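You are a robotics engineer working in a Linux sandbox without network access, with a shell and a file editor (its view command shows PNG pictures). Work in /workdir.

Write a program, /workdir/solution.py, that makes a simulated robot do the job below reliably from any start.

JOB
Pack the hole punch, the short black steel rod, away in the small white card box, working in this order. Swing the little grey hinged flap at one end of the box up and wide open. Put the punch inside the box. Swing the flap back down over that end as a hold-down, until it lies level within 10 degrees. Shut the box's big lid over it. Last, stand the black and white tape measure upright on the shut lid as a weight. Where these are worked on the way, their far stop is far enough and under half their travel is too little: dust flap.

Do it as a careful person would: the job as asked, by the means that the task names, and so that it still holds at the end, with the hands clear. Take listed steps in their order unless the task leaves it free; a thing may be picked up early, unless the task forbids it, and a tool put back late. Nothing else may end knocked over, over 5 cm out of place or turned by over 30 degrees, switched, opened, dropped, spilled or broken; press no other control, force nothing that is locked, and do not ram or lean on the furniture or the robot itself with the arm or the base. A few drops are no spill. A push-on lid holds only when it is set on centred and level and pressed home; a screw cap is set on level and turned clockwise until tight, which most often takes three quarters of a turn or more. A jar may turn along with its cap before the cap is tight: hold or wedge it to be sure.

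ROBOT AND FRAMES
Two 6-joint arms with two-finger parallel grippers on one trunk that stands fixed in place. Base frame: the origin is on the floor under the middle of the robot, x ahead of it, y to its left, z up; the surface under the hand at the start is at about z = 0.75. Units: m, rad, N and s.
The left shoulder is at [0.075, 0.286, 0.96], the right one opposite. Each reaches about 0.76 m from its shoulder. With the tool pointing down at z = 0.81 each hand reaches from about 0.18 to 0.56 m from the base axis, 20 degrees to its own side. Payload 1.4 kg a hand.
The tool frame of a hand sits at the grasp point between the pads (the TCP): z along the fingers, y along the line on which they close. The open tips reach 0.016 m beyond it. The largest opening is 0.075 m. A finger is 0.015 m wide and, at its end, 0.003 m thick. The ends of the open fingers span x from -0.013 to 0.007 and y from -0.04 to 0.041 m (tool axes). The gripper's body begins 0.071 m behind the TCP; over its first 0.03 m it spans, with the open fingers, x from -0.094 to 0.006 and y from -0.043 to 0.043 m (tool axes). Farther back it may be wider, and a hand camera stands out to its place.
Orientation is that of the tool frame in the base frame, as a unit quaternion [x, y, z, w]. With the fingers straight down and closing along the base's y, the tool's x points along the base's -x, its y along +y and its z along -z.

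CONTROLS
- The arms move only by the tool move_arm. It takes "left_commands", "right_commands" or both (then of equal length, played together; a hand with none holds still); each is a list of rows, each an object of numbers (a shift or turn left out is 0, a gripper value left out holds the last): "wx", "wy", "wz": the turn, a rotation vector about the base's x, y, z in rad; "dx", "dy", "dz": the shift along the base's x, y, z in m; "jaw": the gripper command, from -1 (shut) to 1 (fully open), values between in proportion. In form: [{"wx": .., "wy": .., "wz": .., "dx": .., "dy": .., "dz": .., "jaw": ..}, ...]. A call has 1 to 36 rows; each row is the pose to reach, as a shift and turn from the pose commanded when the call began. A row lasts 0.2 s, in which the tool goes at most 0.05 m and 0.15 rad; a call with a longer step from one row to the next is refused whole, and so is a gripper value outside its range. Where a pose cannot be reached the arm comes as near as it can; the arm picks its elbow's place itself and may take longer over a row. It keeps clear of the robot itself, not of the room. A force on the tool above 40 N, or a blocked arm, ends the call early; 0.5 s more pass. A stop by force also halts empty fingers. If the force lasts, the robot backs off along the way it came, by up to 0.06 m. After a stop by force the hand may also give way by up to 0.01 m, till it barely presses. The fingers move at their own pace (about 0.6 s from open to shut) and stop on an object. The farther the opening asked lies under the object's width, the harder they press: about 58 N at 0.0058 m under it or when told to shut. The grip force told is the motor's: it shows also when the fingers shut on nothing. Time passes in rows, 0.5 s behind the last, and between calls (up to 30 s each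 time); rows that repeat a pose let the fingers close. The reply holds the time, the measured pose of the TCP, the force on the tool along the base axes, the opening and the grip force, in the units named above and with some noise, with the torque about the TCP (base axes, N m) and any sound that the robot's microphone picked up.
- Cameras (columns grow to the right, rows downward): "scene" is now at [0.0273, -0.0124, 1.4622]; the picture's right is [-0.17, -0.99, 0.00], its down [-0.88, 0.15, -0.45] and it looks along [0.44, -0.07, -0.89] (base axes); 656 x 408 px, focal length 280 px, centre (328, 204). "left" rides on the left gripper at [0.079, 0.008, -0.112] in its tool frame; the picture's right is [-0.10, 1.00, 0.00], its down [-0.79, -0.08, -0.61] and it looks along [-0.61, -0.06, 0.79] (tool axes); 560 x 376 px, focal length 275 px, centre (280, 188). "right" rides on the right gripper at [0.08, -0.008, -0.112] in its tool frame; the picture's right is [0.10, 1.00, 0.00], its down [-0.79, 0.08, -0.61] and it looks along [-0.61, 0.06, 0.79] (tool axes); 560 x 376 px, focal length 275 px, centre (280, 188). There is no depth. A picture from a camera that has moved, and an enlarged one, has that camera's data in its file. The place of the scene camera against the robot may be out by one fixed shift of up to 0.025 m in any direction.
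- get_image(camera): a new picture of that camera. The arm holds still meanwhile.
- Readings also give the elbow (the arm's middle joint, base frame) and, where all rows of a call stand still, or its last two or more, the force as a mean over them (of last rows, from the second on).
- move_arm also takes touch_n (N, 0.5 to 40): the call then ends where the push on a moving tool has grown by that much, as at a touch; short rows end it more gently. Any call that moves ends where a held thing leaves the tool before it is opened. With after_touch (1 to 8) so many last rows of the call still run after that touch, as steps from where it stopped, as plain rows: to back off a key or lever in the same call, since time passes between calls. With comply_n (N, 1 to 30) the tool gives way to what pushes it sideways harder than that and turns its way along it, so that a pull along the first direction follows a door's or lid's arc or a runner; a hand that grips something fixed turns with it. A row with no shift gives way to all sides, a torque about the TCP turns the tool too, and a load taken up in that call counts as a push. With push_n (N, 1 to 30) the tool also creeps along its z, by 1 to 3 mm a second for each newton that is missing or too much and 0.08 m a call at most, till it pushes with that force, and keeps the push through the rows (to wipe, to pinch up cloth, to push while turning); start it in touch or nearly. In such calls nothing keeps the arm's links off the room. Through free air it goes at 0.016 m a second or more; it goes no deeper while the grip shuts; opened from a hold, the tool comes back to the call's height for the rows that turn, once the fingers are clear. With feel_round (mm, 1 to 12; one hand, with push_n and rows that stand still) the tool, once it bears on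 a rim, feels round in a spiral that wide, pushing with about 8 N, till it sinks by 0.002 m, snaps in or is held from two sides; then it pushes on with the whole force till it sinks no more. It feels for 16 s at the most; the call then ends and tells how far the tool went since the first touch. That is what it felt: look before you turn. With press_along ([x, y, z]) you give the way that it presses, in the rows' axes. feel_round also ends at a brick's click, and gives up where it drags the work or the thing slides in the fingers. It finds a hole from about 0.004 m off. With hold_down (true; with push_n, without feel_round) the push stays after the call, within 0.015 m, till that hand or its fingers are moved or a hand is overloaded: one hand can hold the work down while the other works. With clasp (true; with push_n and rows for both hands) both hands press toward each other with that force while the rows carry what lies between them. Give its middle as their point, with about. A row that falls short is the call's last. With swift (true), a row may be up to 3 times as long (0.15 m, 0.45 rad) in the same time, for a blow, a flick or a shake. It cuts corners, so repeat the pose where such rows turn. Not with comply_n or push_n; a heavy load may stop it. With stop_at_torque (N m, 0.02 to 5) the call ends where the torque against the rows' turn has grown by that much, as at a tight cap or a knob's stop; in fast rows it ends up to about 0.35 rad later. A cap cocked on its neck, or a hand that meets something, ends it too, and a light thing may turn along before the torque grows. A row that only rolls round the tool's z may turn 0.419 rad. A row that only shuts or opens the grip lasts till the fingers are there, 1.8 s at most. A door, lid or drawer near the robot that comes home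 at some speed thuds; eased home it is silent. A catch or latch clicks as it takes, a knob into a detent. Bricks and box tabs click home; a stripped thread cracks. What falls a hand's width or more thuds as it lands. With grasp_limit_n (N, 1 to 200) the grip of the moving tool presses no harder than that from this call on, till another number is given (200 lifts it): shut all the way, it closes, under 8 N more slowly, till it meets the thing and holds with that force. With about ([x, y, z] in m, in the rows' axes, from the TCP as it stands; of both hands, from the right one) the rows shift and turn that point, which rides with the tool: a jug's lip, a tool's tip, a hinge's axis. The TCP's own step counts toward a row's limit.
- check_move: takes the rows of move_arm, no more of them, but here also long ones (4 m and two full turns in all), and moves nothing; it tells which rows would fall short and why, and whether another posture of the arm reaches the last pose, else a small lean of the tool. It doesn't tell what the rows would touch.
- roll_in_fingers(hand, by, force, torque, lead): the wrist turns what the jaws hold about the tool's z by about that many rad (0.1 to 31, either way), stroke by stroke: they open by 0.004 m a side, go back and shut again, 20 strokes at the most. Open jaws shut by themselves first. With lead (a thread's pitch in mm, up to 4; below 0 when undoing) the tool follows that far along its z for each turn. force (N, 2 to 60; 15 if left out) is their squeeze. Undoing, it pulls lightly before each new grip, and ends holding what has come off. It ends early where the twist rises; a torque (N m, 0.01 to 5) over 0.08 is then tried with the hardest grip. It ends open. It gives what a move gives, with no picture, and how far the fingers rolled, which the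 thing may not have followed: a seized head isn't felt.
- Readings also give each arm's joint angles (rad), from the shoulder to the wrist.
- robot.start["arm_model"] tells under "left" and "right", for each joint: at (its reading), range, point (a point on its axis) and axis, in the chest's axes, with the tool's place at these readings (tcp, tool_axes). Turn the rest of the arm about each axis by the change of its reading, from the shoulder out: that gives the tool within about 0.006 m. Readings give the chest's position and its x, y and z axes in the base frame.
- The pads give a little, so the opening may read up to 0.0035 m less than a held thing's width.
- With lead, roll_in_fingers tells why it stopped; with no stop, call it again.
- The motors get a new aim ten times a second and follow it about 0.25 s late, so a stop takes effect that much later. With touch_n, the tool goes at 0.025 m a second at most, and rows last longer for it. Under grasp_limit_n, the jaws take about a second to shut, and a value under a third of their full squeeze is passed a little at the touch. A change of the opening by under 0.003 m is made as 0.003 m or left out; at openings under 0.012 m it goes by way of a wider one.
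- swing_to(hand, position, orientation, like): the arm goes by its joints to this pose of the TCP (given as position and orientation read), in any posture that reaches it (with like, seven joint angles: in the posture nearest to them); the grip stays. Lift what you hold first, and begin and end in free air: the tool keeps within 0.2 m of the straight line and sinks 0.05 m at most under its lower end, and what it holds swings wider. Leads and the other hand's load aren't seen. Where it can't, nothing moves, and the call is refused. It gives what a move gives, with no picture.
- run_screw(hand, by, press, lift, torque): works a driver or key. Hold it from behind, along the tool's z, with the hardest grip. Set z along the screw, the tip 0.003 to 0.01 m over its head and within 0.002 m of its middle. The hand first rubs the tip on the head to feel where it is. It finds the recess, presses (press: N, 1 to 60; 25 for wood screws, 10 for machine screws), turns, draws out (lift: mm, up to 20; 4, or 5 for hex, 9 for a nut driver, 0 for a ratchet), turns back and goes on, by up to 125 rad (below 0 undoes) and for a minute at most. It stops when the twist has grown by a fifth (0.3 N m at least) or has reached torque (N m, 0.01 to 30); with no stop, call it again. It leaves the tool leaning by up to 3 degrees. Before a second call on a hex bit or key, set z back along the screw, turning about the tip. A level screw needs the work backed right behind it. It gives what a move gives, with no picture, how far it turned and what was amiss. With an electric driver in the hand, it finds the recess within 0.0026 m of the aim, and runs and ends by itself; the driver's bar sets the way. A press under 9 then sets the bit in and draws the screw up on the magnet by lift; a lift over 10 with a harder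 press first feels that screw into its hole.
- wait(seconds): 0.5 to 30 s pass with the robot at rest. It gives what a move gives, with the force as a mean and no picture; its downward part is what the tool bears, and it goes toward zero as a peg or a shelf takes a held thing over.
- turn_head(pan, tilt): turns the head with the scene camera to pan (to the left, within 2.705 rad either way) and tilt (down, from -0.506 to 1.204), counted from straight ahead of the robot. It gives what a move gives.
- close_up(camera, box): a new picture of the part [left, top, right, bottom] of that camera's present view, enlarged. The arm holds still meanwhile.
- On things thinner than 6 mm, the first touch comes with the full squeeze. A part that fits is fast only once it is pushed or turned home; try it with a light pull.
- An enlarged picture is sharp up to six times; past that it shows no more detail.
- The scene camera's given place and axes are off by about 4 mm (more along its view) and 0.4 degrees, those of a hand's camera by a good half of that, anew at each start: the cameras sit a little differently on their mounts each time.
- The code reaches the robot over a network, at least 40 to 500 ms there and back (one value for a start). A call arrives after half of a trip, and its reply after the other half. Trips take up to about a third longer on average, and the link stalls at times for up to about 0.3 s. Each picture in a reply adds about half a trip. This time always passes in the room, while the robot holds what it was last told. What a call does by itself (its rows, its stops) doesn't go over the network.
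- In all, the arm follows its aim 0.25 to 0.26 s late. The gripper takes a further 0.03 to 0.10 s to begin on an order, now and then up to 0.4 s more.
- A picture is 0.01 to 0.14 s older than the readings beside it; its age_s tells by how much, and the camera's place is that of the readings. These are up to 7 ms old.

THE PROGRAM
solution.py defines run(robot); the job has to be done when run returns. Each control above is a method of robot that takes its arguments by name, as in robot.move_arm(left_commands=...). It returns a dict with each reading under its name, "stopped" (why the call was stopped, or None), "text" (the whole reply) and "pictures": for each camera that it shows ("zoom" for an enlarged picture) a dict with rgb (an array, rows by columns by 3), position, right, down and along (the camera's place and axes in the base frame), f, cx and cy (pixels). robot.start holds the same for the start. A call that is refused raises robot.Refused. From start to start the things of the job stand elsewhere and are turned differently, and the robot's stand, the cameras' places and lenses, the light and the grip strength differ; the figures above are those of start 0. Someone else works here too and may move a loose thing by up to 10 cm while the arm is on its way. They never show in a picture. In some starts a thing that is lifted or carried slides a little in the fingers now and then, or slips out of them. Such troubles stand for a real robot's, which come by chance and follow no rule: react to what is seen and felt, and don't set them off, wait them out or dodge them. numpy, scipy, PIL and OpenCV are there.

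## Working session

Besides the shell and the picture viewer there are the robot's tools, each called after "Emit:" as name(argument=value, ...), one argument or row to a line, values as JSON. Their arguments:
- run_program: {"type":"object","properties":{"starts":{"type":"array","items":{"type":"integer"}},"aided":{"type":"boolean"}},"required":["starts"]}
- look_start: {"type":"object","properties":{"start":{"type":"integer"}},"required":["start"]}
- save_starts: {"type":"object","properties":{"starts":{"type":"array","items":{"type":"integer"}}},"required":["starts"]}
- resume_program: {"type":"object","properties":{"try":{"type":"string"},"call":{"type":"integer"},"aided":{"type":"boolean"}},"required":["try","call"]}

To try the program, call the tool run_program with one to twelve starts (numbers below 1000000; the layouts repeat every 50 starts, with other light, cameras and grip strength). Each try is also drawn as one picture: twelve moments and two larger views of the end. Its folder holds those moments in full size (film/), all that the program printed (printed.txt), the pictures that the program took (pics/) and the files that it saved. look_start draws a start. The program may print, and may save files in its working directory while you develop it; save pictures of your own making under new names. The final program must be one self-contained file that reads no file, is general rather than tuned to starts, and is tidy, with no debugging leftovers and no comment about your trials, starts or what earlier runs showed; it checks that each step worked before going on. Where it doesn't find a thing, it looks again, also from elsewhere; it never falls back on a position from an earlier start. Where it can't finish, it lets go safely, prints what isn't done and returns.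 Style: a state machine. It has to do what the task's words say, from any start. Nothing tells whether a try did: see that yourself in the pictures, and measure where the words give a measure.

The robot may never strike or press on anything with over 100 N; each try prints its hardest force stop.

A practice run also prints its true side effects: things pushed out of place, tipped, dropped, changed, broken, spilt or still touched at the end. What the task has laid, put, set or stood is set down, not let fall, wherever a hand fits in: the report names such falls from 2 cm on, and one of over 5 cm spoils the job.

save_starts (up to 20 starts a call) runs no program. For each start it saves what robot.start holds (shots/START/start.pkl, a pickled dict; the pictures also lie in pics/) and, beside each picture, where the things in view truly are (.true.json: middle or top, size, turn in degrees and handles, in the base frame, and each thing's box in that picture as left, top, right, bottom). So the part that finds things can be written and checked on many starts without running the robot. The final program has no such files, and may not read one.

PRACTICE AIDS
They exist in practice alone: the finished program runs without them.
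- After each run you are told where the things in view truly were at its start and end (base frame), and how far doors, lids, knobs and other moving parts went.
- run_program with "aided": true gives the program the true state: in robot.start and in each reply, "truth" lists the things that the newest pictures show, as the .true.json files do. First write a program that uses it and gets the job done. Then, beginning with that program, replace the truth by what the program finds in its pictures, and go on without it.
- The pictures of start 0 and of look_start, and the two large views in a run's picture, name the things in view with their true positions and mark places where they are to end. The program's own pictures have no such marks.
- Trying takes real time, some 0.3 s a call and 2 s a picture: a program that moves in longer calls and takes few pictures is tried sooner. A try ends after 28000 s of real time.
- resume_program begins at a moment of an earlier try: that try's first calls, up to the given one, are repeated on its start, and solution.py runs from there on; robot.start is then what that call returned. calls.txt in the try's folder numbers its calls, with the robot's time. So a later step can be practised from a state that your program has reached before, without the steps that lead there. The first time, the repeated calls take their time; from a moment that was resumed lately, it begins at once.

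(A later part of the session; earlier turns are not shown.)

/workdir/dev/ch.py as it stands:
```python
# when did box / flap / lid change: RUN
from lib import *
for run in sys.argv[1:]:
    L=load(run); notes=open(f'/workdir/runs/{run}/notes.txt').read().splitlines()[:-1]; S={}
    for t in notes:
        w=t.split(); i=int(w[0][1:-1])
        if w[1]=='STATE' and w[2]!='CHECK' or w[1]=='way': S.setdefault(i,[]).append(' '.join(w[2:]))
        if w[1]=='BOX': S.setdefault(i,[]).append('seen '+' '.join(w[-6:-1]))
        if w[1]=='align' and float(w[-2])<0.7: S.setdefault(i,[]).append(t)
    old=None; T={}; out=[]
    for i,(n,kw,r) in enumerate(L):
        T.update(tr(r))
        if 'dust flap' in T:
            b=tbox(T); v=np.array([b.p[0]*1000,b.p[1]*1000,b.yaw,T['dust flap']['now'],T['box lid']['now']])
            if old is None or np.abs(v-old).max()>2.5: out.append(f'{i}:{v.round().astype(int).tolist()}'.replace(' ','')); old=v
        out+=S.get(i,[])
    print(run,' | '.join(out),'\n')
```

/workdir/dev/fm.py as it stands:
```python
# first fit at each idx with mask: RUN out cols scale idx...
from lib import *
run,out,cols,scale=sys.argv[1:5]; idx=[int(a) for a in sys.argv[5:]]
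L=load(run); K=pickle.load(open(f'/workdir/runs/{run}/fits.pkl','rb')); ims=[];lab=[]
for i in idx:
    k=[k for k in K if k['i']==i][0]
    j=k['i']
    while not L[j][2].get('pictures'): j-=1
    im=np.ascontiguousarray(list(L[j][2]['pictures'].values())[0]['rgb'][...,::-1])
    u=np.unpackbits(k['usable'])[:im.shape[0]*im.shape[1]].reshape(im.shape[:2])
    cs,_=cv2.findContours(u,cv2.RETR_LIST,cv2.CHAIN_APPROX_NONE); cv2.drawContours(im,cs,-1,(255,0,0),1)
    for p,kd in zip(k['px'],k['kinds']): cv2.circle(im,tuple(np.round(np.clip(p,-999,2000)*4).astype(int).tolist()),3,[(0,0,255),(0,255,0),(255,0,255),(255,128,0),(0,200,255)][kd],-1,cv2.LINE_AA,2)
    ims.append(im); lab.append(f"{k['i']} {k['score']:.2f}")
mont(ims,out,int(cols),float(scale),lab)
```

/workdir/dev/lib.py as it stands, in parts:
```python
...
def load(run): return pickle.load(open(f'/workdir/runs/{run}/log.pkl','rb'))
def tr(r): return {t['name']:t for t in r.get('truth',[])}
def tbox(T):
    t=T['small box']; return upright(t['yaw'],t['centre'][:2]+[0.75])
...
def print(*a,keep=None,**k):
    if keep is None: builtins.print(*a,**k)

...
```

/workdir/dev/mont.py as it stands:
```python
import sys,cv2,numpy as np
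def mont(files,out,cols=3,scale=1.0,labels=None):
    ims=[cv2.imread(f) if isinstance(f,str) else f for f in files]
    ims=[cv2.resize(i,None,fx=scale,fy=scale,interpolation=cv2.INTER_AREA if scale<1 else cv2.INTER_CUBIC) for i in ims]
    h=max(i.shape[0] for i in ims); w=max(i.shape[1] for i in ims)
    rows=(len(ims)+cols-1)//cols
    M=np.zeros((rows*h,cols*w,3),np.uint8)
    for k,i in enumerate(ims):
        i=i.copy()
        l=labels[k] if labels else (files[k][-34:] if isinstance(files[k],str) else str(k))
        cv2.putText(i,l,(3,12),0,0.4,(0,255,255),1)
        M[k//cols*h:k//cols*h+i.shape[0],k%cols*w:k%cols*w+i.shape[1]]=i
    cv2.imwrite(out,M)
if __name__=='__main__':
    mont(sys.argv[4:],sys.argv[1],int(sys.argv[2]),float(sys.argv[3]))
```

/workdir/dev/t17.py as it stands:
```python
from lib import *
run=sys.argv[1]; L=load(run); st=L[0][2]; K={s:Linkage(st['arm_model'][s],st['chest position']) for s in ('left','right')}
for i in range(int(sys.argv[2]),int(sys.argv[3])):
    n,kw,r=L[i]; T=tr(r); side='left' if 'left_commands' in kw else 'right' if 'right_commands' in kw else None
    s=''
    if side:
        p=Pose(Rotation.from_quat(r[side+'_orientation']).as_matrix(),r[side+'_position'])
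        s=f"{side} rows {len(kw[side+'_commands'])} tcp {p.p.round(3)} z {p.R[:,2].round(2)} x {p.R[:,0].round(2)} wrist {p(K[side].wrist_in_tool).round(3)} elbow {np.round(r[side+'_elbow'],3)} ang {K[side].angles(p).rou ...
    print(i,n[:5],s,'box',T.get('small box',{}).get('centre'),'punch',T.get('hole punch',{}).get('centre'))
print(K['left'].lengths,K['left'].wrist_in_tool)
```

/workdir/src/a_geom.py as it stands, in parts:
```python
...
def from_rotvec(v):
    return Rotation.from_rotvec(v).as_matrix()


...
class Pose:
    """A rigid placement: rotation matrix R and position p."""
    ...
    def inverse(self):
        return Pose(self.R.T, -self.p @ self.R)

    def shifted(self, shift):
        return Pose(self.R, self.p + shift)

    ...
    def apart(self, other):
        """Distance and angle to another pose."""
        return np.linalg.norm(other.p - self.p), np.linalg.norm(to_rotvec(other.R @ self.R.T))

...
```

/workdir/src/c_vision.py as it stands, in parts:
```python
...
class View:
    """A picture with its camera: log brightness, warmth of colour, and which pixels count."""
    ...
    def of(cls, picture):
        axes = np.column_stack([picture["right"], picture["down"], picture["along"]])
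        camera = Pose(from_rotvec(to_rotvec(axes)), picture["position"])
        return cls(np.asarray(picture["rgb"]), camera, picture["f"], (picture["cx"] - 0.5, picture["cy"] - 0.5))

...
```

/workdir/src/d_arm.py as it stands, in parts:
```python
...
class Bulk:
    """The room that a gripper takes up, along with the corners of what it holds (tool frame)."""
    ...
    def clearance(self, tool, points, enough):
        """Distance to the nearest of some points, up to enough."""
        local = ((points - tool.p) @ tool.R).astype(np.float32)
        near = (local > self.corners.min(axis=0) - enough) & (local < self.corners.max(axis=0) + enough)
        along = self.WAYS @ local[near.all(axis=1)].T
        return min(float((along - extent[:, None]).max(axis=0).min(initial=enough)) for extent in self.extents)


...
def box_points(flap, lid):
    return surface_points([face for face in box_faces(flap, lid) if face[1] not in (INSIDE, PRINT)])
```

Emit:
run_program(
  starts=[137,102,153,156,158,162,165,170,173,178,180,186],
  aided=true,
)

```text
start 137: the program ran to its end; ended at 277 s after 167 calls; force stops 0; side effects: none; picture: runs/024_start137/film.png
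truly, at the start (base frame, m): dust flap middle [0.344, -0.049, 0.812], turned to -0.0 degrees (shut -5.0, open 130.0); hole punch middle [0.382, -0.227, 0.756], turned 0.0 degrees; small white box top [0.371, -0.002, 0.753], turned -122.0 degrees; box lid middle [0.426, -0.036, 0.86], turned to 110.0 degrees (shut 0.0, open 150.0); tape measure middle [0.455, 0.35, 0.783], turned -36.0 degrees; small box middle [0.371, -0.002, 0.781], turned -122.0 degrees; wrist strap tab middle [0.55, 0.057, 0.753], turned -90.0 degrees; new wrist strap middle [0.55, -0.066, 0.752]; marking pen middle [0.313, 0.4, 0.755], turned -90.0 degrees; strap end middle [0.55, 0.024, 0.752], turned to 0.0 degrees (shut -70.0, open 70.0); polish sponge middle [0.555, -0.34, 0.766]
truly, at the end (base frame, m): dust flap middle [0.345, -0.048, 0.811], turned to -5.0 degrees (shut -5.0, open 130.0); box lid middle [0.366, 0.003, 0.813], turned to -0.0 degrees (shut 0.0, open 150.0); tape measure middle [0.374, 0.002, 0.849], turned 0.0 degrees; small box middle [0.372, 0.0, 0.781], turned -122.0 degrees; marking pen middle [0.313, 0.4, 0.755], turned -90.0 degrees; polish sponge middle [0.555, -0.34, 0.766]
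truly, parts that move: dust flap turns from -5 (shut) to 130 (open) degrees: -0 at the start, -5 to 124 on the way, -5 at the end; box lid turns from 0 (shut) to 150 (open) degrees: 110 at the start, -0 to 110.1 on the way, -0 at the end; strap end turns from -70 (shut) to 70 (open) degrees: 0 at the start, 0 to 0 on the way, 0 at the end; pouch mouth turns from 0 (shut) to 26 (open) degrees: -0 at the start, -0 to -0 on the way, -0 at the end
[51] TAKE_PUNCH: the right arm stopped: stopped in row 2 (right hand): the held thing left the tool; the commanded pose is now the measured one

start 102: the program ran to its end; ended at 278 s after 144 calls; force stops 0; side effects: none; picture: runs/024_start102/film.png
truly, at the start (base frame, m): dust flap middle [0.43, 0.014, 0.812], turned to -0.0 degrees (shut -5.0, open 130.0); hole punch middle [0.382, -0.227, 0.756], turned 0.0 degrees; small white box top [0.385, 0.045, 0.753], turned -37.0 degrees; box lid middle [0.423, 0.096, 0.86], turned to 110.0 degrees (shut 0.0, open 150.0); tape measure middle [0.341, 0.299, 0.783], turned -7.0 degrees; small box middle [0.385, 0.045, 0.781], turned -37.0 degrees; marking pen middle [0.313, 0.4, 0.755], turned -90.0 degrees; wrist strap tab middle [0.55, 0.057, 0.753], turned -90.0 degrees; polish sponge middle [0.555, -0.34, 0.766]; strap end middle [0.55, 0.024, 0.752], turned to 0.0 degrees (shut -70.0, open 70.0); new wrist strap middle [0.55, -0.066, 0.752]
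truly, at the end (base frame, m): small white box top [0.385, 0.047, 0.753], turned -37.0 degrees; box lid middle [0.381, 0.041, 0.813], turned to -0.0 degrees (shut 0.0, open 150.0); tape measure middle [0.382, 0.044, 0.849], turned -2.0 degrees; small box middle [0.385, 0.047, 0.781], turned -37.0 degrees; marking pen middle [0.313, 0.4, 0.755], turned -90.0 degrees; polish sponge middle [0.555, -0.34, 0.766]
truly, parts that move: dust flap turns from -5 (shut) to 130 (open) degrees: -0 at the start, -5 to 130 on the way, -5 at the end; box lid turns from 0 (shut) to 150 (open) degrees: 110 at the start, -0 to 110.1 on the way, -0 at the end; strap end turns from -70 (shut) to 70 (open) degrees: 0 at the start, 0 to 0 on the way, 0 at the end; strap end turns from -70 (shut) to 70 (open) degrees: 0 at the start, 0 to 0 on the way, 0 at the end; strap end turns from -70 (shut) to 70 (open) degrees: -0 at the start, -0 to -0 on the way, -0 at the end; pouch mouth turns from 0 (shut) to 26 (open) degrees: -0 at the start, -0 to -0 on the way, -0 at the end; zip slider slides from 0 (shut) to 127 (open) mm: 0 at the start, 0 to 0 on the way, 0 at the end

start 153: the program ran to its end; ended at 258 s after 158 calls; force stops 0; side effects: none; picture: runs/024_start153/film.png
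truly, at the start (base frame, m): dust flap middle [0.48, -0.026, 0.812], turned to -0.0 degrees (shut -5.0, open 130.0); hole punch middle [0.382, -0.177, 0.756], turned 0.0 degrees; small white box top [0.481, 0.028, 0.753], turned -94.0 degrees; box lid middle [0.545, 0.024, 0.86], turned to 110.0 degrees (shut 0.0, open 150.0); tape measure middle [0.466, 0.428, 0.783], turned 136.0 degrees; small box middle [0.481, 0.028, 0.781], turned -94.0 degrees; wrist strap tab middle [0.55, 0.107, 0.753], turned -90.0 degrees; new wrist strap middle [0.55, -0.016, 0.752]; marking pen middle [0.313, 0.45, 0.755], turned -90.0 degrees; polish sponge middle [0.555, -0.29, 0.766]
truly, at the end (base frame, m): box lid middle [0.501, 0.017, 0.813], turned to -0.0 degrees (shut 0.0, open 150.0); tape measure middle [0.508, 0.015, 0.849], turned 179.0 degrees; small box middle [0.508, 0.018, 0.781], turned -79.0 degrees; marking pen middle [0.313, 0.45, 0.755], turned -90.0 degrees; polish sponge middle [0.555, -0.29, 0.766]
truly, parts that move: dust flap turns from -5 (shut) to 130 (open) degrees: -0 at the start, -5 to 129.5 on the way, -5 at the end; box lid turns from 0 (shut) to 150 (open) degrees: 110 at the start, -0 to 110.6 on the way, -0 at the end; strap end turns from -70 (shut) to 70 (open) degrees: -0 at the start, -0 to -0 on the way, -0 at the end; pouch mouth turns from 0 (shut) to 26 (open) degrees: -0 at the start, -0 to -0 on the way, -0 at the end
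[78] RETURN_FLAP: the right hand does not see the thing where it was

start 156: the program ran to its end; ended at 321 s after 183 calls; force stops 0; side effects: none; picture: runs/024_start156/film.png
truly, at the start (base frame, m): dust flap middle [0.398, 0.011, 0.812], turned to -0.0 degrees (shut -5.0, open 130.0); hole punch middle [0.382, -0.227, 0.756], turned 0.0 degrees; small white box top [0.386, 0.064, 0.753], turned -79.0 degrees; box lid middle [0.449, 0.076, 0.86], turned to 110.0 degrees (shut 0.0, open 150.0); tape measure middle [0.491, 0.123, 0.783], turned -99.0 degrees; small box middle [0.386, 0.064, 0.781], turned -79.0 degrees; marking pen middle [0.313, 0.4, 0.755], turned -90.0 degrees; new wrist strap middle [0.55, -0.066, 0.752]; polish sponge middle [0.555, -0.34, 0.766]
truly, at the end (base frame, m): dust flap middle [0.392, 0.009, 0.811], turned to -5.0 degrees (shut -5.0, open 130.0); box lid middle [0.371, 0.059, 0.813], turned to -0.0 degrees (shut 0.0, open 150.0); tape measure middle [0.378, 0.062, 0.849], turned 3.0 degrees; small box middle [0.377, 0.061, 0.781], turned -76.0 degrees; marking pen middle [0.313, 0.4, 0.755], turned -90.0 degrees; polish sponge middle [0.555, -0.34, 0.766]
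truly, parts that move: dust flap turns from -5 (shut) to 130 (open) degrees: -0 at the start, -5 to 130 on the way, -5 at the end; box lid turns from 0 (shut) to 150 (open) degrees: 110 at the start, -0 to 110.1 on the way, -0 at the end; strap end turns from -70 (shut) to 70 (open) degrees: 0 at the start, 0 to 0 on the way, 0 at the end; pouch mouth turns from 0 (shut) to 26 (open) degrees: -0 at the start, -0 to -0 on the way, -0 at the end; zip slider slides from 0 (shut) to 127 (open) mm: 0 at the start, 0 to 0 on the way, 0 at the end
[131] STAND_TAPE: the left arm stopped: stopped in row 6 (left hand): the held thing left the tool; the commanded pose is now the measured one

start 158: the program ran to its end; ended at 270 s after 149 calls; force stops 0; side effects: none; picture: runs/024_start158/film.png
truly, at the start (base frame, m): dust flap middle [0.423, 0.04, 0.812], turned to -0.0 degrees (shut -5.0, open 130.0); hole punch middle [0.382, -0.177, 0.756], turned 0.0 degrees; small white box top [0.448, 0.088, 0.753], turned -120.0 degrees; box lid middle [0.504, 0.056, 0.86], turned to 110.0 degrees (shut 0.0, open 150.0); tape measure middle [0.509, 0.312, 0.783], turned 111.0 degrees; small box middle [0.448, 0.088, 0.781], turned -120.0 degrees; marking pen middle [0.313, 0.45, 0.755], turned -90.0 degrees; wrist strap tab middle [0.55, 0.107, 0.753], turned -90.0 degrees; new wrist strap middle [0.55, -0.016, 0.752]; polish sponge middle [0.555, -0.29, 0.766]
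truly, at the end (base frame, m): dust flap middle [0.425, 0.047, 0.811], turned to -5.0 degrees (shut -5.0, open 130.0); box lid middle [0.445, 0.098, 0.813], turned to -0.0 degrees (shut 0.0, open 150.0); tape measure middle [0.453, 0.095, 0.849], turned 180.0 degrees; small box middle [0.451, 0.095, 0.781], turned -121.0 degrees; marking pen middle [0.313, 0.45, 0.755], turned -90.0 degrees; polish sponge middle [0.555, -0.29, 0.766]
truly, parts that move: dust flap turns from -5 (shut) to 130 (open) degrees: -0 at the start, -5 to 124.4 on the way, -5 at the end; box lid turns from 0 (shut) to 150 (open) degrees: 110 at the start, -0 to 110.2 on the way, -0 at the end; pouch mouth turns from 0 (shut) to 26 (open) degrees: -0 at the start, -0 to -0 on the way, -0 at the end; strap end turns from -70 (shut) to 70 (open) degrees: 0 at the start, 0 to 0 on the way, -0 at the end

start 162: the program ran to its end; ended at 266 s after 160 calls; force stops 0; side effects: none; picture: runs/024_start162/film.png
truly, at the start (base frame, m): dust flap middle [0.369, -0.075, 0.812], turned to -0.0 degrees (shut -5.0, open 130.0); hole punch middle [0.332, -0.227, 0.756], turned 0.0 degrees; small white box top [0.383, -0.023, 0.753], turned -107.0 degrees; box lid middle [0.444, -0.042, 0.86], turned to 110.0 degrees (shut 0.0, open 150.0); tape measure middle [0.334, 0.325, 0.783], turned 105.0 degrees; small box middle [0.383, -0.023, 0.781], turned -107.0 degrees; new wrist strap middle [0.5, -0.066, 0.752]; wrist strap tab middle [0.5, 0.057, 0.753], turned -90.0 degrees; strap end middle [0.5, 0.024, 0.752], turned to 0.0 degrees (shut -70.0, open 70.0); polish sponge middle [0.505, -0.34, 0.766]; marking pen middle [0.263, 0.4, 0.755], turned -90.0 degrees
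truly, at the end (base frame, m): dust flap middle [0.377, -0.083, 0.811], turned to -5.0 degrees (shut -5.0, open 130.0); box lid middle [0.383, -0.029, 0.813], turned to -0.0 degrees (shut 0.0, open 150.0); tape measure middle [0.393, -0.035, 0.849], turned 0.0 degrees; small box middle [0.39, -0.031, 0.781], turned -106.0 degrees; marking pen middle [0.263, 0.4, 0.755], turned -90.0 degrees; polish sponge middle [0.505, -0.34, 0.766]; strapless pouch middle [0.538, 0.508, 0.776], turned -87.0 degrees; pouch mouth middle [0.545, 0.508, 0.793], turned to -0.0 degrees (shut 0.0, open 26.0)
truly, parts that move: dust flap turns from -5 (shut) to 130 (open) degrees: -0 at the start, -5 to 129.1 on the way, -5 at the end; box lid turns from 0 (shut) to 150 (open) degrees: 110 at the start, -0 to 116.1 on the way, -0 at the end; strap end turns from -70 (shut) to 70 (open) degrees: 0 at the start, 0 to 0 on the way, 0 at the end; pouch mouth turns from 0 (shut) to 26 (open) degrees: -0 at the start, -0 to -0 on the way, -0 at the end; strap end turns from -70 (shut) to 70 (open) degrees: 0 at the start, 0 to 0 on the way, 0 at the end; strap end turns from -70 (shut) to 70 (open) degrees: -0 at the start, -0 to -0 on the way, -0 at the end; zip slider slides from 0 (shut) to 127 (open) mm: 0 at the start, 0 to 0 on the way, 0 at the end

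start 165: the program ran to its end; ended at 268 s after 163 calls; force stops 0; side effects: none; picture: runs/024_start165/film.png
truly, at the start (base frame, m): dust flap middle [0.371, -0.002, 0.812], turned to -0.0 degrees (shut -5.0, open 130.0); hole punch middle [0.382, -0.177, 0.756], turned 0.0 degrees; small white box top [0.402, 0.042, 0.753], turned -128.0 degrees; box lid middle [0.453, 0.003, 0.86], turned to 110.0 degrees (shut 0.0, open 150.0); tape measure middle [0.405, 0.267, 0.783], turned 24.0 degrees; small box middle [0.402, 0.042, 0.781], turned -128.0 degrees; wrist strap tab middle [0.55, 0.107, 0.753], turned -90.0 degrees; strap end middle [0.55, 0.074, 0.752], turned to 0.0 degrees (shut -70.0, open 70.0); new wrist strap middle [0.55, -0.016, 0.752]; marking pen middle [0.313, 0.45, 0.755], turned -90.0 degrees; polish sponge middle [0.555, -0.29, 0.766]
truly, at the end (base frame, m): dust flap middle [0.364, -0.006, 0.811], turned to -5.0 degrees (shut -5.0, open 130.0); box lid middle [0.391, 0.042, 0.813], turned to -0.0 degrees (shut 0.0, open 150.0); tape measure middle [0.398, 0.037, 0.849], turned -2.0 degrees; small box middle [0.396, 0.037, 0.781], turned -129.0 degrees; marking pen middle [0.313, 0.45, 0.755], turned -90.0 degrees; polish sponge middle [0.555, -0.29, 0.766]; strapless pouch middle [0.588, 0.558, 0.776], turned -87.0 degrees; pouch mouth middle [0.595, 0.558, 0.793], turned to -0.0 degrees (shut 0.0, open 26.0)
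truly, parts that move: dust flap turns from -5 (shut) to 130 (open) degrees: -0 at the start, -5 to 125.2 on the way, -5 at the end; box lid turns from 0 (shut) to 150 (open) degrees: 110 at the start, -0 to 110.8 on the way, -0 at the end; strap end turns from -70 (shut) to 70 (open) degrees: 0 at the start, 0 to 0 on the way, 0 at the end; pouch mouth turns from 0 (shut) to 26 (open) degrees: -0 at the start, -0 to -0 on the way, -0 at the end; strap end turns from -70 (shut) to 70 (open) degrees: 0 at the start, 0 to 0 on the way, 0 at the end; strap end turns from -70 (shut) to 70 (open) degrees: -0 at the start, -0 to -0 on the way, -0 at the end

start 170: the program ran to its end; ended at 255 s after 142 calls; force stops 0; side effects: none; picture: runs/024_start170/film.png
truly, at the start (base frame, m): dust flap middle [0.462, -0.033, 0.812], turned to -0.0 degrees (shut -5.0, open 130.0); hole punch middle [0.382, -0.227, 0.756], turned 0.0 degrees; small white box top [0.452, 0.02, 0.753], turned -81.0 degrees; box lid middle [0.515, 0.03, 0.86], turned to 110.0 degrees (shut 0.0, open 150.0); tape measure middle [0.417, 0.213, 0.783], turned 47.0 degrees; small box middle [0.452, 0.02, 0.781], turned -81.0 degrees; new wrist strap middle [0.55, -0.066, 0.752]; marking pen middle [0.313, 0.4, 0.755], turned -90.0 degrees; polish sponge middle [0.555, -0.34, 0.766]
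truly, at the end (base frame, m): dust flap middle [0.465, -0.034, 0.813], turned to 2.5 degrees (shut -5.0, open 130.0); box lid middle [0.445, 0.017, 0.813], turned to -0.0 degrees (shut 0.0, open 150.0); tape measure middle [0.452, 0.02, 0.849], turned 60.0 degrees; small box middle [0.452, 0.019, 0.781], turned -78.0 degrees; marking pen middle [0.313, 0.4, 0.755], turned -90.0 degrees; polish sponge middle [0.555, -0.34, 0.766]
truly, parts that move: dust flap turns from -5 (shut) to 130 (open) degrees: -0 at the start, -0 to 127.5 on the way, 2.5 at the end; box lid turns from 0 (shut) to 150 (open) degrees: 110 at the start, -0 to 111.1 on the way, -0 at the end; strap end turns from -70 (shut) to 70 (open) degrees: 0 at the start, 0 to 0 on the way, 0 at the end; pouch mouth turns from 0 (shut) to 26 (open) degrees: -0 at the start, -0 to -0 on the way, -0 at the end

start 173: the program ran to its end; ended at 240 s after 151 calls; force stops 0; side effects: none; picture: runs/024_start173/film.png
truly, at the start (base frame, m): dust flap middle [0.427, -0.046, 0.812], turned to -0.0 degrees (shut -5.0, open 130.0); hole punch middle [0.432, -0.228, 0.756], turned 0.0 degrees; small white box top [0.41, 0.005, 0.753], turned -74.0 degrees; box lid middle [0.472, 0.023, 0.86], turned to 110.0 degrees (shut 0.0, open 150.0); tape measure middle [0.5, 0.165, 0.783], turned -29.0 degrees; small box middle [0.41, 0.005, 0.781], turned -74.0 degrees; marking pen middle [0.363, 0.4, 0.755], turned -90.0 degrees; new wrist strap middle [0.6, -0.066, 0.752]; polish sponge middle [0.605, -0.34, 0.766]
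truly, at the end (base frame, m): box lid middle [0.408, 0.002, 0.813], turned to -0.0 degrees (shut 0.0, open 150.0); tape measure middle [0.415, 0.005, 0.849], turned 0.0 degrees; small box middle [0.415, 0.004, 0.781], turned -74.0 degrees; marking pen middle [0.363, 0.4, 0.755], turned -90.0 degrees
truly, parts that move: dust flap turns from -5 (shut) to 130 (open) degrees: -0 at the start, -5 to 125 on the way, -5 at the end; box lid turns from 0 (shut) to 150 (open) degrees: 110 at the start, -0 to 110.1 on the way, -0 at the end; strap end turns from -70 (shut) to 70 (open) degrees: 0 at the start, 0 to 0 on the way, 0 at the end; pouch mouth turns from 0 (shut) to 26 (open) degrees: -0 at the start, -0 to -0 on the way, -0 at the end

start 178: the program ran to its end; ended at 261 s after 150 calls; force stops 0; side effects: none; picture: runs/024_start178/film.png
truly, at the start (base frame, m): dust flap middle [0.427, -0.093, 0.812], turned to -0.0 degrees (shut -5.0, open 130.0); hole punch middle [0.382, -0.277, 0.756], turned 0.0 degrees; small white box top [0.441, -0.041, 0.753], turned -108.0 degrees; box lid middle [0.502, -0.06, 0.86], turned to 110.0 degrees (shut 0.0, open 150.0); tape measure middle [0.367, 0.175, 0.783], turned 26.0 degrees; small box middle [0.441, -0.041, 0.781], turned -108.0 degrees; new wrist strap middle [0.55, -0.116, 0.752]; polish sponge middle [0.555, -0.39, 0.766]; marking pen middle [0.313, 0.35, 0.755], turned -90.0 degrees; wrist strap tab middle [0.55, 0.007, 0.753], turned -90.0 degrees
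truly, at the end (base frame, m): box lid middle [0.441, -0.048, 0.813], turned to -0.0 degrees (shut 0.0, open 150.0); tape measure middle [0.448, -0.049, 0.849], turned -1.0 degrees; small box middle [0.448, -0.049, 0.781], turned -104.0 degrees; marking pen middle [0.313, 0.35, 0.755], turned -90.0 degrees; polish sponge middle [0.555, -0.39, 0.766]
truly, parts that move: dust flap turns from -5 (shut) to 130 (open) degrees: -0 at the start, -5 to 126.3 on the way, -5 at the end; box lid turns from 0 (shut) to 150 (open) degrees: 110 at the start, -0 to 110.5 on the way, -0 at the end; pouch mouth turns from 0 (shut) to 26 (open) degrees: -0 at the start, -0 to -0 on the way, -0 at the end; strap end turns from -70 (shut) to 70 (open) degrees: 0 at the start, 0 to 0 on the way, -0 at the end

start 180: the program ran to its end; ended at 247 s after 148 calls; force stops 0; side effects: none; picture: runs/024_start180/film.png
truly, at the start (base frame, m): dust flap middle [0.42, -0.108, 0.812], turned to -0.0 degrees (shut -5.0, open 130.0); hole punch middle [0.382, -0.277, 0.756], turned 0.0 degrees; small white box top [0.381, -0.071, 0.753], turned -46.0 degrees; box lid middle [0.427, -0.026, 0.86], turned to 110.0 degrees (shut 0.0, open 150.0); tape measure middle [0.45, 0.274, 0.783], turned -135.0 degrees; small box middle [0.381, -0.071, 0.781], turned -46.0 degrees; new wrist strap middle [0.55, -0.116, 0.752]; marking pen middle [0.313, 0.35, 0.755], turned -90.0 degrees; wrist strap tab middle [0.55, 0.007, 0.753], turned -90.0 degrees; polish sponge middle [0.555, -0.39, 0.766]
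truly, at the end (base frame, m): box lid middle [0.378, -0.076, 0.813], turned to -0.0 degrees (shut 0.0, open 150.0); tape measure middle [0.388, -0.07, 0.849], turned -120.0 degrees; small box middle [0.382, -0.071, 0.781], turned -42.0 degrees; marking pen middle [0.313, 0.35, 0.755], turned -90.0 degrees; polish sponge middle [0.555, -0.39, 0.766]
truly, parts that move: dust flap turns from -5 (shut) to 130 (open) degrees: -0 at the start, -5 to 123.6 on the way, -5 at the end; box lid turns from 0 (shut) to 150 (open) degrees: 110 at the start, -0 to 111.2 on the way, -0 at the end; pouch mouth turns from 0 (shut) to 26 (open) degrees: -0 at the start, -0 to -0 on the way, -0 at the end; strap end turns from -70 (shut) to 70 (open) degrees: 0 at the start, 0 to 0 on the way, 0 at the end; strap end turns from -70 (shut) to 70 (open) degrees: 0 at the start, 0 to 0 on the way, 0 at the end; strap end turns from -70 (shut) to 70 (open) degrees: -0 at the start, -0 to -0 on the way, -0 at the end

start 186: the program ran to its end; ended at 231 s after 143 calls; force stops 0; side effects: none; picture: runs/024_start186/film.png
truly, at the start (base frame, m): dust flap middle [0.416, 0.005, 0.812], turned to -0.0 degrees (shut -5.0, open 130.0); hole punch middle [0.332, -0.227, 0.756], turned 0.0 degrees; small white box top [0.414, 0.059, 0.753], turned -90.0 degrees; box lid middle [0.478, 0.059, 0.86], turned to 110.0 degrees (shut 0.0, open 150.0); tape measure middle [0.365, 0.252, 0.783], turned 13.0 degrees; small box middle [0.414, 0.059, 0.781], turned -90.0 degrees; new wrist strap middle [0.5, -0.066, 0.752]; marking pen middle [0.263, 0.4, 0.755], turned -90.0 degrees; polish sponge middle [0.505, -0.34, 0.766]; ring tab middle [0.644, 0.21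, 0.753], turned 10.0 degrees; leather blank middle [0.663, 0.176, 0.751], turned -90.0 degrees
truly, at the end (base frame, m): dust flap middle [0.421, -0.006, 0.811], turned to -5.0 degrees (shut -5.0, open 130.0); box lid middle [0.411, 0.048, 0.813], turned to -0.0 degrees (shut 0.0, open 150.0); tape measure middle [0.423, 0.05, 0.849], turned 1.0 degrees; small box middle [0.418, 0.048, 0.781], turned -89.0 degrees; marking pen middle [0.263, 0.4, 0.755], turned -90.0 degrees; polish sponge middle [0.505, -0.34, 0.766]; strapless pouch middle [0.538, 0.508, 0.776], turned -87.0 degrees; pouch mouth middle [0.545, 0.508, 0.793], turned to -0.0 degrees (shut 0.0, open 26.0)
truly, parts that move: dust flap turns from -5 (shut) to 130 (open) degrees: -0 at the start, -5 to 129.1 on the way, -5 at the end; box lid turns from 0 (shut) to 150 (open) degrees: 110 at the start, -0 to 110.2 on the way, -0 at the end; pouch mouth turns from 0 (shut) to 26 (open) degrees: -0 at the start, -0 to -0 on the way, -0 at the end; strap end turns from -70 (shut) to 70 (open) degrees: -0 at the start, -0 to -0 on the way, -0 at the end
```

```bash
cd /workdir; python3 dev/ok.py 024 | cut -c1-130; python3 dev/ch.py 024_start153 024_start170 024_start162; grep -v lower runs/024_start153/notes.txt | awk -F'[][]' '$2>=74 && $2<=86' | cut -c1-110
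```

```text
024_start102 ROPLBCSTU al0.8 bs0.92 w0.91 box2 punch[5,-2,10] f-5.0 l-0.0 tape[-1,-4,99] t1
024_start137 ROP!PLBCSTU al0.81 bs0.88 w0.52 box2 punch[-1,4,10] f-5.0 l-0.0 tape[-3,1,99] t1 [51] TAKE_PUNCH: the right arm stopp
024_start153 ROPLB!BCSTU al0.56 bs0.89 w0.62 box29 punch[5,11,10] f-5.0 l-0.0 tape[3,-1,99] t1 [78] RETURN_FLAP: the right hand do
024_start156 ROPLBCSTU!TU al0.77 bs0.92 w0.91 box9 punch[3,9,10] f-5.0 l-0.0 tape[-1,1,99] t1 [131] STAND_TAPE: the left arm stopp
024_start158 ROPLBCSTU al0.76 bs0.92 w0.77 box8 punch[1,2,10] f-5.0 l-0.0 tape[-1,2,99] t1
024_start162 ROPLBCCSTU al0.58 bs0.79 w0.85 box11 punch[0,5,10] f-5.0 l-0.0 tape[3,4,99] t1
024_start165 ROPLBCSSTU al0.79 bs0.92 w0.86 box8 punch[0,1,10] f-5.0 l-0.0 tape[-1,2,99] t1
024_start170 ROPLBCSTU al0.73 bs0.86 w0.76 box1 punch[4,1,10] f2.5 l-0.0 tape[-1,0,99] t1
024_start173 ROPLBCSTU al0.78 bs0.91 w0.83 box5 punch[4,-2,10] f-5.0 l-0.0 tape[-1,0,99] t1
024_start178 ROPLBCSTU al0.71 bs0.8 w0.77 box11 punch[1,0,10] f-5.0 l-0.0 tape[0,0,99] t1
024_start180 ROPLBCSTU al0.8 bs0.92 w0.91 box1 punch[4,1,10] f-5.0 l-0.0 tape[4,5,99] t1
024_start186 ROPLBCSTU al0.7 bs0.82 w0.82 box12 punch[1,1,10] f-5.0 l-0.0 tape[-2,5,99] t1
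024_start153 0:[481,28,-94,0,110] | START | seen flap 1 lid 110 0.92 | RAISE_FLAP | left 1.0 0.0 | 14:[481,26,-93,63,110] | seen flap 64 lid 112 0.92 | OPEN_FLAP | right 0.98 0.02 | 28:[482,27,-94,129,110] | seen flap 130 lid 110 0.89 | FIND_PUNCH | TAKE_PUNCH | right 1.0 0.0 | LAY_PUNCH | seen flap 130 lid 110 0.89 | RETURN_FLAP | right 0.94 0.06 | 77:[490,22,-86,129,111] | [78]   align right [ 4.5 -9.6 -0.4] [-1.1  1.2  2.8] 0.56 0.55 | RECOVER | seen flap 130 lid 110 0.89 | RETURN_FLAP | right 0.98 0.02 | 85:[500,19,-78,130,111] | [86]   align right [ 5.1 -9.6  0.7] [-1.4  0.9  3.4] 0.67 0.58 | [88]   align right [ 2.1 -0.5 -1.2] [-0.2 -0.1  1.4] 0.69 0.55 | 91:[500,19,-78,126,111] | 92:[502,15,-79,64,111] | 93:[503,13,-79,52,111] | seen flap 52 lid 110 0.91 | PRESS_FLAP | right 1.0 0.0 | 108:[509,20,-78,-5,111] | seen flap -5 lid 110 0.92 | SHUT_LID | left 0.62 0.38 | 122:[507,19,-79,-5,21] | 123:[508,18,-79,-5,0] | seen flap None lid 0 0.98 | TAKE_TAPE | left 1.0 0.0 | STAND_TAPE | left 0.0 0.0 | seen flap None lid 2 0.94 

024_start170 0:[452,20,-81,0,110] | START | seen flap 1 lid 110 0.88 | RAISE_FLAP | left 1.0 0.0 | 14:[453,17,-81,53,110] | seen flap 52 lid 110 0.87 | OPEN_FLAP | right 0.98 0.02 | 25:[453,13,-80,116,110] | 26:[451,18,-79,128,111] | seen flap 130 lid 112 0.87 | FIND_PUNCH | TAKE_PUNCH | right 1.0 0.0 | LAY_PUNCH | seen flap 130 lid 110 0.86 | RETURN_FLAP | right 0.98 0.02 | 80:[452,19,-78,61,111] | 81:[452,19,-78,46,111] | seen flap 46 lid 112 0.89 | PRESS_FLAP | left 1.0 0.0 | 92:[452,19,-78,4,111] | seen flap 1 lid 112 0.9 | SHUT_LID | left 0.76 0.24 | 102:[452,19,-78,3,20] | 103:[452,19,-78,3,0] | seen flap None lid 0 0.98 | TAKE_TAPE | left 1.0 0.0 | STAND_TAPE | left 0.01 0.01 | seen flap None lid 0 0.92 

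024_start162 0:[383,-23,-107,0,110] | START | seen flap 1 lid 110 0.91 | RAISE_FLAP | left 1.0 0.0 | 17:[383,-29,-106,58,110] | seen flap 58 lid 110 0.91 | OPEN_FLAP | right 0.88 0.06 | 27:[383,-29,-106,54,110] | 28:[384,-34,-106,118,110] | 29:[386,-34,-106,126,110] | seen flap 127 lid 110 0.79 | FIND_PUNCH | TAKE_PUNCH | right 1.0 0.0 | LAY_PUNCH | [56]   align right [ -1.5   6.4 -25.4] [ 0.1 -0.9 -0.7] 0.58 0.75 | 67:[386,-35,-106,125,115] | seen flap 127 lid 118 0.8 | RETURN_FLAP | right 0.98 0.02 | 85:[386,-36,-106,129,116] | 86:[389,-31,-106,59,116] | 87:[389,-31,-106,47,116] | seen flap 46 lid 116 0.9 | PRESS_FLAP | left 1.0 0.0 | 102:[389,-30,-106,33,116] | 103:[389,-30,-106,21,116] | seen flap 19 lid 116 0.91 | PRESS_FLAP | right 1.0 0.0 | 112:[391,-29,-106,-5,116] | seen flap -5 lid 120 0.9 | SHUT_LID | right 0.85 0.15 | 126:[390,-31,-106,-5,33] | 127:[390,-31,-106,-5,6] | seen flap None lid 2 0.98 | TAKE_TAPE | left 1.0 0.0 | STAND_TAPE | left 0.0 0.0 | 151:[390,-31,-106,-5,0] | seen flap None lid 0 0.92 

[74]   BOX [0.482 0.024 0.75 ] -93.3 flap 130 lid 110 0.89 0.7506
[74]  STATE RETURN_FLAP
[74]   way right 0.94 0.06
[76]   align right [ 4.2 14.6 11. ] [-0.3 -1.7  0.1] 0.73 0.68
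[78]   align right [ 4.5 -9.6 -0.4] [-1.1  1.2  2.8] 0.56 0.55
[78] RETURN_FLAP: the right hand does not see the thing where it was
[78]  STATE RECOVER
[79]  STATE CHECK
[81]   examine [0.492 0.019 0.751] -85 0.89
[82]   BOX [0.492 0.019 0.75 ] -85.4 flap 130 lid 110 0.89 0.7505
[82]  STATE RETURN_FLAP
[82]   way right 0.98 0.02
[84]   align right [ 5.8 14.2  9. ] [-0.8 -2.5  0.5] 0.78 0.69
[86]   align right [ 5.1 -9.6  0.7] [-1.4  0.9  3.4] 0.67 0.58
```

```bash
cd /workdir/dev; grep align ../runs/024_start162/notes.txt | tail -16| cut -c1-90; python3 t17.py 024_start153 75 92 | grep move | cut -c1-230; python3 fm.py 024_start153 a.png 3 1 76 78 88; python3 fm.py 024_start162 b.png 3 1 56 58 60 91 93 95
```

```text
[60]   align right [-0.  -1.6  1.7] [-0.3  0.1  0.1] 0.71 0.53
[78]   align right [ -0.8 -22.4 -16. ] [-3.9  1.5  0.4] 0.91 0.76
[80]   align right [-4.3  1.4 -0.6] [-0.  -0.2 -0.1] 0.71 0.57
[82]   align right [-0.6  1.1 -0.2] [ 0.  -0.2  0. ] 0.71 0.57
[94]   align left [ -2.9 -33.3  22.8] [-2.2 -2.6 -0.7] 0.92 0.66
[96]   align left [-4.4 -2.4  2.9] [-0.4  0.3 -0.6] 0.85 0.51
[98]   align left [-0.8 -0.2  1.3] [-0.2  0.1 -0.2] 0.84 0.51
[108]   align right [  0.4 -27.9  -2.2] [-3.9  2.   1.2] 0.92 0.78
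[110]   align right [-2.6 -0.7 -3.6] [-0.2  0.2 -0.3] 0.88 0.6
[118]   align right [-15.  -22.2  -8.7] [-3.2  3.   1.4] 0.93 0.81
[120]   align right [ 2.2 -0.3 -3.5] [-0.5 -2.4  0. ] 0.94 0.52
[122]   align right [0.9 0.9 0.3] [ 0.  -1.1  0.1] 0.95 0.52
[133]   align left [ 2.  -4.2  6.6] [ 1.9 -3.4 -3.2] 0.92 1.0
[135]   align left [ 0.3  2.6 -0.7] [-0.   0.2  0.2] 0.9 1.0
[143]   align left [ -0.9 -19.8   8.8] [0.2 2.7 1. ] 0.98 0.69
[145]   align left [-1.8 -1.6 -1. ] [ 0.   0.1 -0.2] 0.98 0.65
75 move_ right rows 15 tcp [ 0.37  -0.023  0.856] z [ 0.77  0.39 -0.51] x [-0.64  0.51 -0.57] wrist [ 0.27  -0.111  0.965] elbow [ 0.122 -0.244  1.216] ang [ 0.73  0.24  2.33 -0.45  0.23  0.98] box [0.48, 0.027, 0.781] punch [0.49
77 move_ right rows 5 tcp [ 0.473 -0.07   0.871] z [ 0.78  0.38 -0.49] x [-0.62  0.51 -0.59] wrist [ 0.371 -0.156  0.979] elbow [ 0.163 -0.252  1.207] ang [ 0.43  0.36  2.07 -0.35 -0.02  0.81] box [0.49, 0.022, 0.781] punch [0.502
79 move_ right rows 4 tcp [ 0.474 -0.071  0.871] z [ 0.78  0.38 -0.49] x [-0.62  0.51 -0.59] wrist [ 0.371 -0.157  0.978] elbow [ 0.164 -0.252  1.207] ang [ 0.43  0.36  2.07 -0.35 -0.02  0.81] box [0.49, 0.022, 0.781] punch [0.502
80 move_ right rows 15 tcp [ 0.211 -0.334  1.035] z [ 0.18 -0.06 -0.98] x [-0.97  0.16 -0.18] wrist [ 0.224 -0.332  1.206] elbow [-0.025 -0.283  1.202] ang [-0.19 -0.41  1.67  1.7   0.02 -0.02] box [0.49, 0.022, 0.781] punch [0.50
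83 move_ right rows 15 tcp [ 0.396 -0.051  0.861] z [ 0.66  0.51 -0.55] x [-0.74  0.39 -0.54] wrist [ 0.319 -0.152  0.976] elbow [ 0.131 -0.26   1.217] ang [ 0.52  0.23  2.25 -0.33 -0.11  0.79] box [0.49, 0.022, 0.781] punch [0.50
85 move_ right rows 5 tcp [ 0.498 -0.076  0.868] z [ 0.68  0.51 -0.53] x [-0.73  0.37 -0.57] wrist [ 0.417 -0.177  0.981] elbow [ 0.187 -0.256  1.198] ang [ 0.33  0.45  1.89 -0.19 -0.26  0.66] box [0.5, 0.019, 0.781] punch [0.512,
87 move_ right rows 2 tcp [ 0.511 -0.083  0.871] z [ 0.64  0.53 -0.55] x [-0.76  0.32 -0.57] wrist [ 0.438 -0.185  0.989] elbow [ 0.196 -0.259  1.194] ang [ 0.29  0.48  1.79 -0.07 -0.33  0.59] box [0.5, 0.019, 0.781] punch [0.512,
89 move_ right rows 1 tcp [ 0.517 -0.083  0.871] z [ 0.62  0.55 -0.56] x [-0.77  0.29 -0.57] wrist [ 0.447 -0.187  0.989] elbow [ 0.201 -0.259  1.191] ang [ 0.28  0.5   1.75 -0.04 -0.36  0.56] box [0.5, 0.019, 0.781] punch [0.512,
90 move_ right rows 7 tcp [ 0.514 -0.062  0.841] z [ 0.62  0.55 -0.57] x [-0.77  0.29 -0.57] wrist [ 0.445 -0.165  0.96 ] elbow [ 0.218 -0.245  1.179] ang [ 0.34  0.59  1.75 -0.13 -0.32  0.59] box [0.5, 0.019, 0.781] punch [0.512,
91 move_ right rows 4 tcp [ 0.516 -0.061  0.843] z [ 0.62  0.55 -0.56] x [-0.77  0.29 -0.57] wrist [ 0.446 -0.165  0.961] elbow [ 0.218 -0.245  1.179] ang [ 0.34  0.59  1.75 -0.14 -0.32  0.59] box [0.5, 0.019, 0.781] punch [0.512,Traceback (most recent call last):
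  File "/workdir/dev/fm.py", line 6, in <module>
    k=[k for k in K if k['i']==i][0]
      ~~~~~~~~~~~~~~~~~~~~~~~~~~~^^^
IndexError: list index out of range
```

View /workdir/dev/a.png

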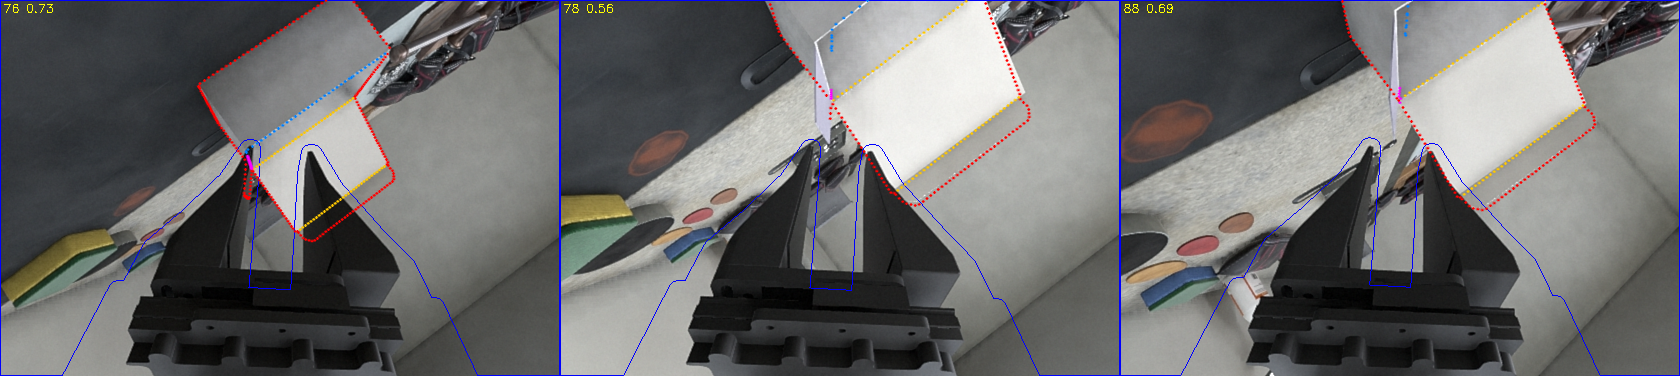

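```bash
cd /workdir/dev; cat > t22.py <<'EOF'
# lag at the end of outlook->hover travel, and clearance of straight line between the true end poses
from lib import *
from collections import defaultdict
D=defaultdict(list)
for d in sorted(glob.glob('/workdir/runs/022*')+glob.glob('/workdir/runs/024*')+glob.glob('/workdir/runs/025*')):
    run=os.path.basename(d); L=load(run); K={k['i']:k for k in pickle.load(open(d+'/fits.pkl','rb')) if k['doubt']}
    rd=lambda r,s: Pose(Rotation.from_quat(r[s+'_orientation']).as_matrix(),r[s+'_position'])
    cmd={s:rd(L[0][2],s) for s in('left','right')}; C={}
    for i,(n,kw,r) in enumerate(L):
        for s in cmd:
            if s+'_commands' in kw:
                C[i]=[Pose(from_rotvec([w['wx'],w['wy'],w['wz']])@cmd[s].R,cmd[s].p+[w['dx'],w['dy'],w['dz']]) for w in kw[s+'_commands']]
                cmd[s]=rd(r,s) if r['stopped'] or any('out of reach' in k for k in r) else C[i][-1]
    for t in open(d+'/notes.txt').read().splitlines()[:-1]:
        w=t.split(); i=int(w[0][1:-1])
        if w[1]=='STATE': st=w[2]; first=True
        if w[1]=='BOX': flap,lid=eval(w[-5]),int(w[-3])
        if w[1]=='align' and first:
            first=False; s=w[2]
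            if st in('TAKE_PUNCH','TAKE_TAPE') or i+2 not in K: continue
            k=K[i]; pic=View.of(L[i][2]['pictures'][s]); a=rd(L[i-1][2],s); b=rd(L[i+1][2],s)
            box=pic.camera@Pose(*k['cam']).inverse()@Pose(*k['pose']); ta=Pose(*k['exp'])@box.inverse()@a
            f=lambda p: Pose(ta.R@a.R.T@p.R,p.p+ta.p-a.p); pts=Pose(*k['exp'])(box_points(flap,lid)); B=Bulk(L[i-1][2][s+'_finger_gap'])
            c0=min(B.clearance(f(p),pts,0.05) for p in C[i+1]); lag=b.p-C[i+1][-1].p; c1=min(B.clearance(f(p.shifted(lag)),pts,0.05) for p in C[i+1])
            T0,T1=tr(L[i][2]),tr(L[i+2][2]); mv=tbox(T0).apart(tbox(T1))[0] if 'small box' in T0 and 'small box' in T1 else 0
            D[st].append((round(c1*1000),round(c0*1000),(lag*1000).round().tolist(),round(mv*1000),run[9:]))
for k,v in D.items():
    print(k,'lag z',np.percentile([x[2][2] for x in v],(0,10,50,100)))
    for x in sorted(v)[:4]+[x for x in sorted(v)[4:] if x[3]>1]: print('   ',x)
EOF
python3 t22.py; python3 fm.py 024_start162 b.png 3 1 56 58 60; grep "lower\|align" ../runs/024_start162/notes.txt | awk -F'[][]' '$2>=55 && $2<=75'
```

```text
RAISE_FLAP lag z [0. 1. 3. 8.]
    (17, 19, [3.0, -0.0, 8.0], 0, '158')
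    (18, 19, [1.0, 1.0, 2.0], 22, '111')
    (18, 19, [1.0, 1.0, 7.0], 0, '52')
    (18, 20, [1.0, 1.0, 3.0], 0, '129')
OPEN_FLAP lag z [-6. -5.  1.  8.]
    (11, 11, [0.0, 1.0, -1.0], 0, '87')
    (15, 14, [3.0, -2.0, 6.0], 0, '165')
    (16, 12, [2.0, -0.0, 8.0], 0, '137')
    (16, 22, [-0.0, -1.0, -6.0], 0, '153')
LAY_PUNCH lag z [-12.   -7.8   1.    6. ]
    (23, 21, [-3.0, -0.0, -8.0], 0, '75')
    (24, 25, [-1.0, -1.0, 4.0], 0, '158')
    (25, 27, [-1.0, -1.0, -5.0], 0, '87')
    (26, 24, [-2.0, 0.0, 2.0], 0, '153')
RETURN_FLAP lag z [-1.   0.   2.5  5. ]
    (5, 3, [-0.0, 2.0, 2.0], 0, '75')
    (5, 5, [-0.0, 1.0, 4.0], 11, '153')
    (8, 6, [-1.0, 1.0, 4.0], 0, '83')
    (8, 7, [-2.0, 1.0, 1.0], 0, '178')
    (8, 7, [-1.0, 1.0, 2.0], 10, '153')
PRESS_FLAP lag z [-3.  -1.   1.5  5. ]
    (22, 27, [-0.0, 8.0, 1.0], 0, '87')
    (23, 25, [-4.0, -1.0, -2.0], 0, '82')
    (23, 27, [-0.0, 7.0, 1.0], 0, '137')
    (24, 25, [-3.0, -1.0, -1.0], 0, '121')
SHUT_LID lag z [1. 2. 5. 9.]
    (16, 14, [1.0, 1.0, 8.0], 0, '129')
    (20, 15, [1.0, -1.0, 9.0], 0, '178')
    (20, 18, [1.0, 1.0, 5.0], 0, '170')
    (27, 24, [-1.0, -1.0, 2.0], 0, '110')
STAND_TAPE lag z [-16.  -12.4  -6.   -1. ]
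    (42, 50, [-4.0, 3.0, -13.0], 0, '102')
    (45, 50, [-1.0, 5.0, -16.0], 0, '69')
    (46, 50, [-4.0, 2.0, -16.0], 0, '173')
    (47, 50, [-6.0, 3.0, -10.0], 0, '178')
[56]   align right [ -1.5   6.4 -25.4] [ 0.1 -0.9 -0.7] 0.58 0.75
[58]   align right [-3.6 -1.4  4.5] [-0.8  0.1  0.6] 0.73 0.53
[60]   align right [-0.  -1.6  1.7] [-0.3  0.1  0.1] 0.71 0.53
[62]   lower 20 24.8 4.8 1.5
[63]   lower 16 20.9 4.9 1.5
[64]   lower 12 16.6 4.6 0.5
[65]   lower 8 13.0 5.0 1.5
[66]   lower 4 9.3 5.3 1.5
[67]   lower 0 6.1 6.1 1.4
[68]   lower -4 5.7 9.7 3.6
[69]   lower -8 5.0 13.0 4.2
```

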